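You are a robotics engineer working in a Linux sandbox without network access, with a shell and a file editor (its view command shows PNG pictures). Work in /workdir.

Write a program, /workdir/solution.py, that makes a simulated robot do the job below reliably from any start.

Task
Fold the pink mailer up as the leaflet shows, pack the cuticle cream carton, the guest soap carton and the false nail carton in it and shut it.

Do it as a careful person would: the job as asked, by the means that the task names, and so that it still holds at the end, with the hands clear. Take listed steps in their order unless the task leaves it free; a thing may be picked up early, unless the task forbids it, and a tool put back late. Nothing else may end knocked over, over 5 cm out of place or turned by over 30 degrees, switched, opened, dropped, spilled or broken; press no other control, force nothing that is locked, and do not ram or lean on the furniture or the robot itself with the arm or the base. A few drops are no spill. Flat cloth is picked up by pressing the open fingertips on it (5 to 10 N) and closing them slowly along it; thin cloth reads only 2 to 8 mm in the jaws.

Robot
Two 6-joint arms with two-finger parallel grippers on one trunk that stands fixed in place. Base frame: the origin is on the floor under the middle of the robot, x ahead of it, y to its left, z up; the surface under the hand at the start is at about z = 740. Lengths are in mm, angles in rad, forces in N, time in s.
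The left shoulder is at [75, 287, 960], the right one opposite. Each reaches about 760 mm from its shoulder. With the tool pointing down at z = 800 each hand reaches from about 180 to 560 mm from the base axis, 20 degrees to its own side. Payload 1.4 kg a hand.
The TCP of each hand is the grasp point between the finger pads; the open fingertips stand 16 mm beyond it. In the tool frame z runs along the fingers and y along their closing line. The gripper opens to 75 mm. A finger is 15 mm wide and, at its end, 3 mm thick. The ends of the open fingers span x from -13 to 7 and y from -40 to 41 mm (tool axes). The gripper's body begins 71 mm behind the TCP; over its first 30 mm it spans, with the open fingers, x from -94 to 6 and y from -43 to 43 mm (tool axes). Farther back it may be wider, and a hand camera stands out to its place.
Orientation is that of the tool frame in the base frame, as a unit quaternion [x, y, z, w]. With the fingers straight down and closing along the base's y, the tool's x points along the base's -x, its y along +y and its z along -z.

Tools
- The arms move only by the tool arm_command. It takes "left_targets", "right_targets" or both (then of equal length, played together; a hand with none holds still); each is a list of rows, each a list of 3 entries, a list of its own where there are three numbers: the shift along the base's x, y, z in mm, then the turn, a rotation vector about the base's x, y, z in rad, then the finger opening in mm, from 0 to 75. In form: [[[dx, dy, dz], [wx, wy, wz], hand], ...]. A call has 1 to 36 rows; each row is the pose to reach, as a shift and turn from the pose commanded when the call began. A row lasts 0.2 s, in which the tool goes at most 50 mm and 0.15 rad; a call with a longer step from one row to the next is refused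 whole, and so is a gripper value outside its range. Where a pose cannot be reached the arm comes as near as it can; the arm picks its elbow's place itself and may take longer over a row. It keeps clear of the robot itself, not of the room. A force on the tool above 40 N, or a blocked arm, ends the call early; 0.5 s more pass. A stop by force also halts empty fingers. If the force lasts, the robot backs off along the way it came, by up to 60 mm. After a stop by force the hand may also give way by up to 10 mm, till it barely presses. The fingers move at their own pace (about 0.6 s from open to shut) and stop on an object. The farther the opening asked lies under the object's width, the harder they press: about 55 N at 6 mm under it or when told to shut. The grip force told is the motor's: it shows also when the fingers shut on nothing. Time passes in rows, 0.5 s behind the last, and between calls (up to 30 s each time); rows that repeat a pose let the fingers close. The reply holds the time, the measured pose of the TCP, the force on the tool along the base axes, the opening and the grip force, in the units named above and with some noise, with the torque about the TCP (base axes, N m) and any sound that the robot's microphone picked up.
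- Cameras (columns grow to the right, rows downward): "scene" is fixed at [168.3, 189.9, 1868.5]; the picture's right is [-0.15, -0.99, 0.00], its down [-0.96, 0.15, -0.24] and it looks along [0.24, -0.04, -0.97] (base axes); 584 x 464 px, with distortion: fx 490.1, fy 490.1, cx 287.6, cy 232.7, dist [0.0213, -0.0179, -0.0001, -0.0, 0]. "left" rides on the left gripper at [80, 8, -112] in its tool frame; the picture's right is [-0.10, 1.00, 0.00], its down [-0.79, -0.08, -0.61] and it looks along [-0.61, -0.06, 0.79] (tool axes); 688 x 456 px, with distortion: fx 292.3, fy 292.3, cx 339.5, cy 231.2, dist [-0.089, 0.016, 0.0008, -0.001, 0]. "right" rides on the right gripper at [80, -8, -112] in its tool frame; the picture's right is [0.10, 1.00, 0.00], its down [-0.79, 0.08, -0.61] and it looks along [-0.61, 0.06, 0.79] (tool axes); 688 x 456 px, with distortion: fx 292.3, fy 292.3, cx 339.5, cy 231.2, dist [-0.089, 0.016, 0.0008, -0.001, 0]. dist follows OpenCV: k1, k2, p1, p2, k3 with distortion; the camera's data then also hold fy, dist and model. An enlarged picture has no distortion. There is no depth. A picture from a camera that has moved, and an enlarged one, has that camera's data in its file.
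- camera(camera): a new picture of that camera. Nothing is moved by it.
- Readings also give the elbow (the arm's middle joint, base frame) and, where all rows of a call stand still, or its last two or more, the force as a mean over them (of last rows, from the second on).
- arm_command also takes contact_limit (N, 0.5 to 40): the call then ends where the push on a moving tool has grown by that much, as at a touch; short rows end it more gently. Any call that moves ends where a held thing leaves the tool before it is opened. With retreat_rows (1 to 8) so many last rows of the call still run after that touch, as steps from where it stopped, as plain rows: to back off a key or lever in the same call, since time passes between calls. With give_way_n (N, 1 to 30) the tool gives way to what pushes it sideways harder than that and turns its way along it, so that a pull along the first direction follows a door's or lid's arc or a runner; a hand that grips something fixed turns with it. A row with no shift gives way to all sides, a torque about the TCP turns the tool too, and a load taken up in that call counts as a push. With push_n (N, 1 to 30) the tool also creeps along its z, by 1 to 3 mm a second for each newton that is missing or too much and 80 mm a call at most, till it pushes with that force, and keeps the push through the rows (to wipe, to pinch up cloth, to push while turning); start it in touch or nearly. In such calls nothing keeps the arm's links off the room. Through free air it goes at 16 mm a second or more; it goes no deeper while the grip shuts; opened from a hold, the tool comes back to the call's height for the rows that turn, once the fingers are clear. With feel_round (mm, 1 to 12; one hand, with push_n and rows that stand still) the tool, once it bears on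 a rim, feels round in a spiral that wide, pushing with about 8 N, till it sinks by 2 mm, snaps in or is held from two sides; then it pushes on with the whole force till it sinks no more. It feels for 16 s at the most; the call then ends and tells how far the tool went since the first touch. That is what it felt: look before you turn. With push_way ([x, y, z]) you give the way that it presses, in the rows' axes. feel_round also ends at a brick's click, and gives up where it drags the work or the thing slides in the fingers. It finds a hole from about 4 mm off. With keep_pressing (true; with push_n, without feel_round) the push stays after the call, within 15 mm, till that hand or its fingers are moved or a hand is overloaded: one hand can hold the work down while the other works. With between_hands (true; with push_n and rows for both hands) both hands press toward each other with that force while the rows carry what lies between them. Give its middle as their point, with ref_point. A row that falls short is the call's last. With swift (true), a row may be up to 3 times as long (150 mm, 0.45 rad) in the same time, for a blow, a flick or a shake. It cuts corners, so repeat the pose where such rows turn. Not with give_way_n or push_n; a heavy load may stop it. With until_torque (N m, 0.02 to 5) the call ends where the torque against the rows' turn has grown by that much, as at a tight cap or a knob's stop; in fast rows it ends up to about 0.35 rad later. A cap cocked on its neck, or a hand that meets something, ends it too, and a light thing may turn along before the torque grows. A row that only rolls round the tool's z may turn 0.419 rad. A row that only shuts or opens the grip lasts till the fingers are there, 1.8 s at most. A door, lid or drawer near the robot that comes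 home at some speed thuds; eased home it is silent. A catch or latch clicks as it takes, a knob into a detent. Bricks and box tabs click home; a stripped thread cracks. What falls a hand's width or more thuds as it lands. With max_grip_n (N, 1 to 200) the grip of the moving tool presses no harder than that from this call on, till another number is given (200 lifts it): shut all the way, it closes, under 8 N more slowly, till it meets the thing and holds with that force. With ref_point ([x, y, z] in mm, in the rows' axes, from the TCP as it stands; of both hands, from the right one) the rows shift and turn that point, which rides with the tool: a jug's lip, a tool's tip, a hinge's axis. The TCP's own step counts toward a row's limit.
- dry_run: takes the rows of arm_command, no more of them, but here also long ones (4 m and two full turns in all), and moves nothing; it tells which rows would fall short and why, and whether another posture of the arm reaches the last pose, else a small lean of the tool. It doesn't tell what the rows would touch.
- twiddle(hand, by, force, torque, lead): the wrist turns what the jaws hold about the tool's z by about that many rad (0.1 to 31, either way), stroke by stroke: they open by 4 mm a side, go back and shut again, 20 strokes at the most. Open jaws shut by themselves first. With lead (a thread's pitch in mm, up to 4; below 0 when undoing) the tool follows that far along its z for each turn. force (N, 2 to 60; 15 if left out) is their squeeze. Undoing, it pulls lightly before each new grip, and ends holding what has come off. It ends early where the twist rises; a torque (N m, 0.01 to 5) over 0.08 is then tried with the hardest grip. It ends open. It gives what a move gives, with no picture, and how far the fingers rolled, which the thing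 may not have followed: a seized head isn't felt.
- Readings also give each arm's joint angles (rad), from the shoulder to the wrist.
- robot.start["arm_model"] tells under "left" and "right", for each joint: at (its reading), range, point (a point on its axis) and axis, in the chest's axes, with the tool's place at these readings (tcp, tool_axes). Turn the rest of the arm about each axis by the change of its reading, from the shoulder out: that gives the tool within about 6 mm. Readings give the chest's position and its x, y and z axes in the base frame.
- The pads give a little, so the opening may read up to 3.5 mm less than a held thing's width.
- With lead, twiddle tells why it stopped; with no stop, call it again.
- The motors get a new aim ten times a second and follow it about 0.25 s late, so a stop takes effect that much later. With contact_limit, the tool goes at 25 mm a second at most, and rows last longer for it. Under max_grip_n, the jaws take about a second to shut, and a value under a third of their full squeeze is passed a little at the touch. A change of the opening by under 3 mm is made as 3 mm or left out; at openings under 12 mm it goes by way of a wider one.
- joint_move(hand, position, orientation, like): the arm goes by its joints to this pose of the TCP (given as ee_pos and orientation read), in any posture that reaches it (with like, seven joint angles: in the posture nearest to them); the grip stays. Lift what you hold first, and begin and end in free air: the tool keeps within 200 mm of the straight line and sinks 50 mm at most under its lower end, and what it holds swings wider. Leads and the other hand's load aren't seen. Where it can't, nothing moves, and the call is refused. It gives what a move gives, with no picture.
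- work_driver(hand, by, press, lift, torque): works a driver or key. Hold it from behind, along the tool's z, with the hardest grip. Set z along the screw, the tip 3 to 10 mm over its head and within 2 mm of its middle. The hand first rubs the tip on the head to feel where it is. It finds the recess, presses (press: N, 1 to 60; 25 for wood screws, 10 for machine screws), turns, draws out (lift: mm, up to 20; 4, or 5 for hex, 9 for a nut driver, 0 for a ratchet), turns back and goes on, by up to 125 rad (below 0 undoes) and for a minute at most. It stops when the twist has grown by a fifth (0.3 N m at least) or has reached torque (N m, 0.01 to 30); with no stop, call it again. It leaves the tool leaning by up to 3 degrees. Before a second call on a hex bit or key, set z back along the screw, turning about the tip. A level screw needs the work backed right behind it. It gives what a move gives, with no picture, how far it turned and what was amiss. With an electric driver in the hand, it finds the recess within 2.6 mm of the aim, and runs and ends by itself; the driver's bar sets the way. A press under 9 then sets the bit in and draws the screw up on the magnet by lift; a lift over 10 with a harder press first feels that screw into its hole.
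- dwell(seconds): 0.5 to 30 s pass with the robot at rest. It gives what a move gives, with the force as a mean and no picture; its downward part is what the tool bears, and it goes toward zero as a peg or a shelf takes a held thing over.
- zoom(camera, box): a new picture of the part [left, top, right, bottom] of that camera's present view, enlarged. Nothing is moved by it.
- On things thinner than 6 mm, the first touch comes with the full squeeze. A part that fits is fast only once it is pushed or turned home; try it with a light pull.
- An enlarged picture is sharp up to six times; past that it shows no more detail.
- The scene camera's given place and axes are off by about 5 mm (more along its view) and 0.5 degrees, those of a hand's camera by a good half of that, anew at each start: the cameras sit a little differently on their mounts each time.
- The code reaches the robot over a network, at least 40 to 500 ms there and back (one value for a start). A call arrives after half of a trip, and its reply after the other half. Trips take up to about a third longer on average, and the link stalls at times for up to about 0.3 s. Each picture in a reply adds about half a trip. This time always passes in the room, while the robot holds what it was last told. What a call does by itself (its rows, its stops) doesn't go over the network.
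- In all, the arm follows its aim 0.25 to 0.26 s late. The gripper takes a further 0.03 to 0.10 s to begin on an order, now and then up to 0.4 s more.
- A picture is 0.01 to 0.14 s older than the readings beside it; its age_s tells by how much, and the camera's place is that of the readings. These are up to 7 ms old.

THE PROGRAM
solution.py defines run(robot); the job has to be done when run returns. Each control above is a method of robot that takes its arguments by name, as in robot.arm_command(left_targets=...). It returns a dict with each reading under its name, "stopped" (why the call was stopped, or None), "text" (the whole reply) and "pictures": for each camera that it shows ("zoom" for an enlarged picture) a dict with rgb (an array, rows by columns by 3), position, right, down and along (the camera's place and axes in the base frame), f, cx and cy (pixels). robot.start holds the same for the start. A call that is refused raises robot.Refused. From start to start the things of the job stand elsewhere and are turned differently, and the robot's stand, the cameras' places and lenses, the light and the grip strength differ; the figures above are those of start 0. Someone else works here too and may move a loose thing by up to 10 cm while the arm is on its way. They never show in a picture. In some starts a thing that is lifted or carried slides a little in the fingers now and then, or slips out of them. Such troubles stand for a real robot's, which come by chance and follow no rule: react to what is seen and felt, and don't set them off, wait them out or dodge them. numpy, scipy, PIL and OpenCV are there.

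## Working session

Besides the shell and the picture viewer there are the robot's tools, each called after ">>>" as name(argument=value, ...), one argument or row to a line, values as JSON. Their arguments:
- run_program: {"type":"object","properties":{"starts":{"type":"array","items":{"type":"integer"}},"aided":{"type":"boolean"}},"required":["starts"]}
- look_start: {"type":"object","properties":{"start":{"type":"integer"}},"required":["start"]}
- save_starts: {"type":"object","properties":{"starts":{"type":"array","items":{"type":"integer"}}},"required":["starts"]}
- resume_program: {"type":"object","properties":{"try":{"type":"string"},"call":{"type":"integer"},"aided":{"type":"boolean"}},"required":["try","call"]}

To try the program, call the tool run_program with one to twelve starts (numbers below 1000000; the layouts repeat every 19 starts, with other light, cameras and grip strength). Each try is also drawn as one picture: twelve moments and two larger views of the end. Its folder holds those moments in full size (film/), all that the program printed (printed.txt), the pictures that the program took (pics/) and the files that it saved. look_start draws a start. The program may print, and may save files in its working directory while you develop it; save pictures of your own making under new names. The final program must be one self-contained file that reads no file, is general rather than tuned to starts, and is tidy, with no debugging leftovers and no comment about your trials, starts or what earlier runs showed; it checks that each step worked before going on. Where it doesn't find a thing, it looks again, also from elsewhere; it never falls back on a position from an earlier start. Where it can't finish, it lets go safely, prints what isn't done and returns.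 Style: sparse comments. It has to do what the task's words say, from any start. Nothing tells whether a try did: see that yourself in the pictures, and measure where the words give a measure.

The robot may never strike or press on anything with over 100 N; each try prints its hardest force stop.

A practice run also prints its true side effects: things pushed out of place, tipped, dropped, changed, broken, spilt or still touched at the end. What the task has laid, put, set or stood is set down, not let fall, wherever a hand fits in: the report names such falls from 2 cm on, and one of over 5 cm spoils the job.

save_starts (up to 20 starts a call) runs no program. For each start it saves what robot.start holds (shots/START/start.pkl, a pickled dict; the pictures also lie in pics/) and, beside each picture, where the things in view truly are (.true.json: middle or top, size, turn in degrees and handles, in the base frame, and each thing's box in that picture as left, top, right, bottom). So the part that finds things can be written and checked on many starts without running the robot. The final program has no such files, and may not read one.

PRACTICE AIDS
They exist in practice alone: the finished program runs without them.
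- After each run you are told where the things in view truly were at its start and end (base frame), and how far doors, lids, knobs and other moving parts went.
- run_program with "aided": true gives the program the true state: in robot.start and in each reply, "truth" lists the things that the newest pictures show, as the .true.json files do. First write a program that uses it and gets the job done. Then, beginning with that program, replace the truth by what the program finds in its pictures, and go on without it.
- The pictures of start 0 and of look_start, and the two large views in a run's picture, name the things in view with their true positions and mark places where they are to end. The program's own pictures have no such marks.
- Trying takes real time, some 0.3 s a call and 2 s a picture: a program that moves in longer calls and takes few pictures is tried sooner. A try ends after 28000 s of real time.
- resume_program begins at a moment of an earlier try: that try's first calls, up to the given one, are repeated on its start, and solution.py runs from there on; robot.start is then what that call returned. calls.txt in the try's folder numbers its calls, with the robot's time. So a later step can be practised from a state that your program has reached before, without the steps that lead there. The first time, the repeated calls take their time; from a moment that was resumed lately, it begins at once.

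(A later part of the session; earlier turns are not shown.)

```bash
cd /workdir && wc -l dev/c*.py && ls runs | tail -8
```

```text
   76 dev/c0_base.py
  263 dev/c1_arm.py
  202 dev/c2_blank.py
  231 dev/c3_world.py
   86 dev/c4_room.py
   72 dev/c5_carton.py
  338 dev/c6_bench.py
  147 dev/c7_strokes.py
  473 dev/c8_job.py
 1888 total
088_start16
088_start5
089_start0
089_start16
089_start5
090_start0
090_start16
090_start5
```

```bash
cd /workdir && cat dev/c0*.py dev/c1*.py
```

```text
"""Folds the pink mailer, packs the three cartons in it and shuts it."""
import heapq
import re
from contextlib import contextmanager, suppress
from itertools import product

import cv2
import numpy as np
from scipy.spatial.distance import cdist
from scipy.spatial.transform import Rotation as Rot

TABLE = 740.0
BOARD = 2.8
X, Y, UP = np.eye(3)
DOWN = np.diag([-1.0, 1.0, -1.0])
SIDE = {1: 'L', -1: 'R'}


class Failed(Exception):
    """A step that could not be done."""


class Blocked(Failed):
    """A move that the robot cut short."""


def vec(*values):
    return np.array(values, float)


def norm(v):
    return np.linalg.norm(v, axis=-1)


def unit(v):
    return v / (norm(v)[..., None] + 1e-9)


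def turn(axis, degrees):
    return Rot.from_rotvec(axis * np.radians(degrees)).as_matrix()


def rv(rotvec):
    return Rot.from_rotvec(rotvec).as_matrix()


def log(R):
    return Rot.from_matrix(R).as_rotvec()


def rz(degrees):
    c, s = np.cos(np.radians(degrees)), np.sin(np.radians(degrees))
    return np.array([[c, -s, 0], [s, c, 0], [0, 0, 1]])


def heading(degrees):
    return rz(degrees)[:, 0]


def bearing(v):
    return np.degrees(np.arctan2(v[1], v[0]))


def wrap(degrees):
    return (degrees + 180) % 360 - 180


def ramp(value, start, end):
    return float(np.clip((value - start) / (end - start), 0, 1))


def aimed(facing=0.0, ahead=0.0, left=0.0):
    """A hand whose camera is opposite to `facing`, its fingertips swung ahead and to the left."""
    return rz(facing) @ turn(Y, -ahead) @ turn(X, left) @ DOWN


class Chain:
    """An arm's kinematics in closed form: a swivel, three pitch joints, a wrist swing and a roll."""

    def __init__(self, model, chest):
        joints = [0, 1, 3, 4, 5, 6]
        at, limits, point, axis = (np.array(model[k], float)[joints] for k in ('at', 'range', 'point', 'axis'))
        point, tcp = point + chest, np.add(model['tcp'], chest)
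        R = Rot.from_matrix(np.transpose(model['tool_axes'])).as_matrix()
        self.foot = point[0] * (1, 1, 0)
        swivel = bearing(axis[1]) - 90
        radial = heading(swivel)
        wrist = point[5] + axis[5] * ((point[4] - point[5]) @ axis[5])
        self.tool = (tcp - wrist) @ R
        wrist_angles = Rot.from_matrix(rz(-swivel) @ R @ DOWN).as_euler('YXZ')
        plane = [(p - self.foot) @ radial - 1j * p[2] for p in (*point[1:4], wrist)]
        self.shoulder, self.links = plane[0], np.diff(plane)
        self.links[2] *= np.exp(-1j * wrist_angles[0])
        self.bend = np.angle(self.links[1] / self.links[0])
        self.zero = vec(np.radians(swivel), 0, 0, *wrist_angles)
        sign = np.sign([axis[0, 2], 1, 1, 1, axis[4] @ radial, -axis[5] @ R[:, 2]])
        self.limits = np.sort(self.zero[:, None] + sign[:, None] * (limits - at[:, None]), axis=1)
        self.limits[2] = 0.3 - self.bend, 2.98 - at[2]

    def fk(self, q):
        """Tool position and rotation, and a point on and the direction of each joint axis."""
        pitch = np.cumsum(q[1:4])
        plane = self.shoulder + np.cumsum([0, *(self.links * np.exp(1j * pitch))])
        swivel = rz(np.degrees(q[0]))
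        points = self.foot + np.outer(plane.real, swivel[:, 0]) - np.outer(plane.imag, UP)
        R = swivel @ Rot.from_euler('YXZ', [pitch[2], q[4], q[5]]).as_matrix() @ DOWN
        swing = swivel[:, 0] * np.cos(pitch[2]) - UP * np.sin(pitch[2])
        axes = np.array([UP, *[swivel[:, 1]] * 3, swing, -R[:, 2]])
        return points[3] + R @ self.tool, R, np.array([self.foot, *points, points[3]]), axes

    def ik(self, p, R):
        wrist = p - R @ self.tool - self.foot
        swivel = bearing(wrist)
        pitch, swing, roll = Rot.from_matrix(rz(-swivel) @ R @ DOWN).as_euler('YXZ')
        span = np.hypot(*wrist[:2]) - 1j * wrist[2] - self.shoulder - self.links[2] * np.exp(1j * pitch)
        a, b = abs(self.links[:2])
        elbow = np.arccos(np.clip((abs(span) ** 2 - a * a - b * b) / (2 * a * b), -1, 1)) - self.bend
        upper = np.angle(span / (self.links[0] + self.links[1] * np.exp(1j * elbow)))
        return vec(np.radians(swivel), upper, elbow, pitch - upper - elbow, swing, roll)

    def slack(self, q):
        return np.minimum(q - self.limits[:, 0], self.limits[:, 1] - q)


class Pose:
    """Where a fingertip is to be: finger 0 is the middle, +1 and -1 the pads on either side."""

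    def __init__(self, tip, R, grip=0.0, finger=0, force=(0, 0, 0), squeeze=0.0):
        self.tip, self.R, self.grip, self.finger = np.array(tip, float), R, grip, finger
        self.force, self.squeeze = np.array(force, float), squeeze

    @property
    def offset(self):
        return vec(0, self.finger * self.grip / 2, 18)

    @property
    def tcp(self):
        return self.tip - self.R @ self.offset

    def resting(self):
        """Raised so that the fingertip's lowest corner is at the height given for the tip."""
        sides = [self.finger * 3, 0] if self.finger else [-3 - self.grip / 2, 3 + self.grip / 2]
        return self.but(-UP * min(self.R[2] @ (x, y, 0) for x in (-4, 6) for y in sides))

    def but(self, shift=(0, 0, 0), **changes):
        return Pose(**{**vars(self), 'tip': self.tip + shift, **changes})

    def toward(self, other, share):
        def mix(a, b):
            return a + (b - a) * share
        return Pose(mix(self.tip, other.tip), rv(log(other.R @ self.R.T) * share) @ self.R,
                    mix(self.grip, other.grip), mix(self.finger, other.finger), mix(self.force, other.force),
                    other.squeeze)


class Arm:
    """One arm with the errors of its readings: joint zeros, sag, the base's place and the camera's."""

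    GIVE = 1e-3 / vec(330, 330, 330, 17, 11.5, 11.5)
    FLEX = 1e-3 / 1100
    FRICTION = np.radians([0.12, 0.15, 0.15, 0.33, 0.33, 0.4])
    PLAY = np.radians(0.08)
    SPREAD = np.r_[np.radians([1, 1, 1, 2.5, 1.5, 2.5]), [1e-5] * 2, np.radians([0.8] * 3), [8] * 3,
                   np.radians([0.4] * 3), [2.5] * 3]

    def __init__(self, name, start):
        self.name = name
        self.chain = Chain(start['arm_model'][name], vec(*start['chest position']).round(-1))
        self.error = np.zeros(len(self.SPREAD))
        self.lead = np.zeros(6)
        self.read(start)
        self.let_rest()
        self.goal = self.now(Pose(UP, DOWN, self.opening))
        self.trail = []

    def read(self, reply):
        self.p = vec(*reply[self.name + '_ee_pos'])
        self.R = Rot.from_quat(reply[self.name + '_orientation']).as_matrix()
        self.opening = reply[self.name + '_opening']
        self.felt = vec(*reply[self.name + '_contact_force'])
        self.q = self.chain.ik(self.p, self.R)

    def let_rest(self):
        """With nothing touched, the reading tells what the motors were last told."""
        self.told = self.chain.fk(self.q + self.lead)[:2]

    def levers(self, q):
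        p, _, points, _ = self.chain.fk(q)
        return (p - points[1:3]) @ heading(np.degrees(q[0])) - 300

    def true(self, q):
        q = q + self.error[:6] + self.PLAY * -self.lead / self.FRICTION
        q[1:3] += self.error[6:8] * self.levers(q)
        p, R = self.chain.fk(q)[:2]
        base, pivot = rv(self.error[8:11]), self.chain.foot + UP * 900
        return base @ (p - pivot) + pivot + self.error[11:14], base @ R

    def twists(self, eye, eye_axes):
        """How each error turns and shifts the hand's camera."""
        _, _, points, axes = self.chain.fk(self.q)
        turn = np.r_[axes, axes[1:3] * self.levers(self.q)[:, None], np.eye(3), np.zeros((3, 3)),
                     eye_axes.T, np.zeros((3, 3))]
        about = np.r_[points, points[1:3], [self.chain.foot + UP * 900] * 6, [eye] * 6]
        shift = np.cross(about, turn)
        shift[11:14], shift[17:20] = np.eye(3), eye_axes.T
        return np.c_[turn, shift]

    def eye(self, p, R):
        """The true place of the camera that is read at p, R."""
        tcp, tool = self.true(self.q - self.FLEX * self.torque(self.q, self.goal))
        fix = tool @ self.R.T
        return tcp + fix @ (p - self.p + R @ self.error[17:20]), fix @ R @ rv(self.error[14:17])

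    def now(self, like=None):
        """The true present pose, told by the same fingertip as the goal."""
        like = like or self.goal
        p, R = self.true(self.q - self.FLEX * self.torque(self.q, like))
        return like.but(tip=p + R @ like.offset, R=R, force=(0, 0, 0))

    def torque(self, q, pose):
        p, R, points, axes = self.chain.fk(q)
        return np.cross(axes, p + R @ pose.offset - points) @ pose.force

    def joints(self, pose):
        p, R = pose.tcp, pose.R
        for _ in range(3):
            q = self.chain.ik(p, R)
            true_p, true_R = self.true(q)
            p, R = p + pose.tcp - true_p, pose.R @ true_R.T @ R
        return self.chain.ik(p, R)

    def reaches(self, *poses, slack=0.03):
        return all(self.chain.slack(self.joints(pose)).min() > slack for pose in poses)

    def leaned(self, pose):
        """The pose with the fingers swung outward as far as it takes to reach it."""
        axis = np.cross(heading(bearing(pose.tip - self.chain.foot)), UP)
        for lean in range(0, 65, 3):
            tried = pose.but(R=turn(axis, lean) @ pose.R)
            if self.chain.slack(self.joints(tried))[:4].min() > 0.05:
                return tried
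        return pose

    def rows(self, poses):
        """Rows that lead the soft joints through the poses, ahead by their friction and the force."""
        out = []
        (p0, R0), before = self.told, self.joints(self.goal)
        for pose in poses:
            q = self.joints(pose)
            self.lead = np.clip(self.lead + 3 * (q - before), -self.FRICTION, self.FRICTION)
            before = q
            p, R = self.told = self.chain.fk(q + self.lead + (self.GIVE + self.FLEX) * self.torque(q, pose))[:2]
            out.append([(p - p0).tolist(), log(R @ R0.T).tolist(), float(np.clip(pose.grip - pose.squeeze, 0, 75))])
        self.goal = poses[-1]
        return out


class Arms:
    """Both arms, moved in true coordinates."""

    def __init__(self, robot):
        self.robot = robot
        self.left, self.right = self.both = Arm('left', robot.start), Arm('right', robot.start)
        self.clicks = 0

    def call(self, control, **arguments):
        try:
            reply = getattr(self.robot, control)(**arguments)
        except self.robot.Refused as refusal:
            raise Failed(f'the robot refused: {refusal}') from None
        if 'left_ee_pos' in reply:
            for arm in self.both:
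                arm.read(reply)
        self.clicks += len(re.findall(r'heard.*click', reply['text']))
        return reply

    def move(self, paths, speed=35.0, **options):
        """Plays {arm: poses}, speed in mm a row."""
        steps = {}
        for arm, path in paths.items():
            steps[arm] = []
            for at, pose in zip([arm.goal, *path], path):
                n = int(np.ceil(max(norm(pose.tcp - at.tcp) / speed, norm(pose.force - at.force) / 3, 0.5,
                                    norm(log(pose.R @ at.R.T)) / min(0.11, 0.015 * speed))))
                steps[arm] += [at.toward(pose, (i + 1) / n) for i in range(n)]
            if not arm.reaches(*steps[arm], slack=0):
                raise Failed(f'the {arm.name} hand cannot reach {path[-1].tip.round()}')
        count = max(map(len, steps.values()))
        first = 0
        while first < count:
            rows = range(first, min(count, first + 36))
            parts = {arm: [poses[min(i, len(poses) - 1)] for i in rows] for arm, poses in steps.items()}
            before = [(arm.told, arm.goal) for arm in parts]
            try:
                targets = {arm.name + '_targets': arm.rows(part) for arm, part in parts.items()}
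                reply = self.call('arm_command', **targets, **options)
            except Failed:
                for arm, state in zip(parts, before):
                    arm.told, arm.goal = state
                raise
            stop = reply['stopped'] or ('out of reach' if 'out of reach' in reply['text'] else '')
            row = re.search(r'row (\d+)', stop)
            played = int(row[1]) if row else len(rows)
            for arm, part in parts.items():
                arm.trail += part[:played]
            first += played
            if stop:
                self.take_up(steps)
                if 'left the tool' not in stop:
                    raise Blocked(stop)
                first = min(first, count - 1)

    def take_up(self, moving):
        """After a stop both arms rest where they are, so a hand that was pressing has to be told again."""
        for arm in self.both:
            arm.told = arm.p, arm.R
            if arm in moving:
                arm.goal = arm.now()
        for arm in self.both:
            if arm.goal.force.any():
                pressing, arm.goal = arm.goal, arm.goal.but(force=(0, 0, 0))
                self.move({arm: [pressing]})

    def swing(self, ways):
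        """Takes the hands along {arm: stations} by turning each joint evenly."""
        paths = {arm: [] for arm in ways}
        for arm, way in ways.items():
            for start, end in zip([arm.goal, *way], way):
                a, b = arm.joints(start), arm.joints(end)
                for share in np.linspace(0, 1, int(abs(b - a).max() / 0.09) + 2)[1:]:
                    (p, R), pose = arm.true(a + share * (b - a)), start.toward(end, share)
                    paths[arm].append(pose.but(tip=p + R @ pose.offset, R=R))
                paths[arm].append(end)
            paths[arm].append(way[-1])
        self.move(paths, 45)
        for arm in ways:
            arm.trail = [arm.goal]
```

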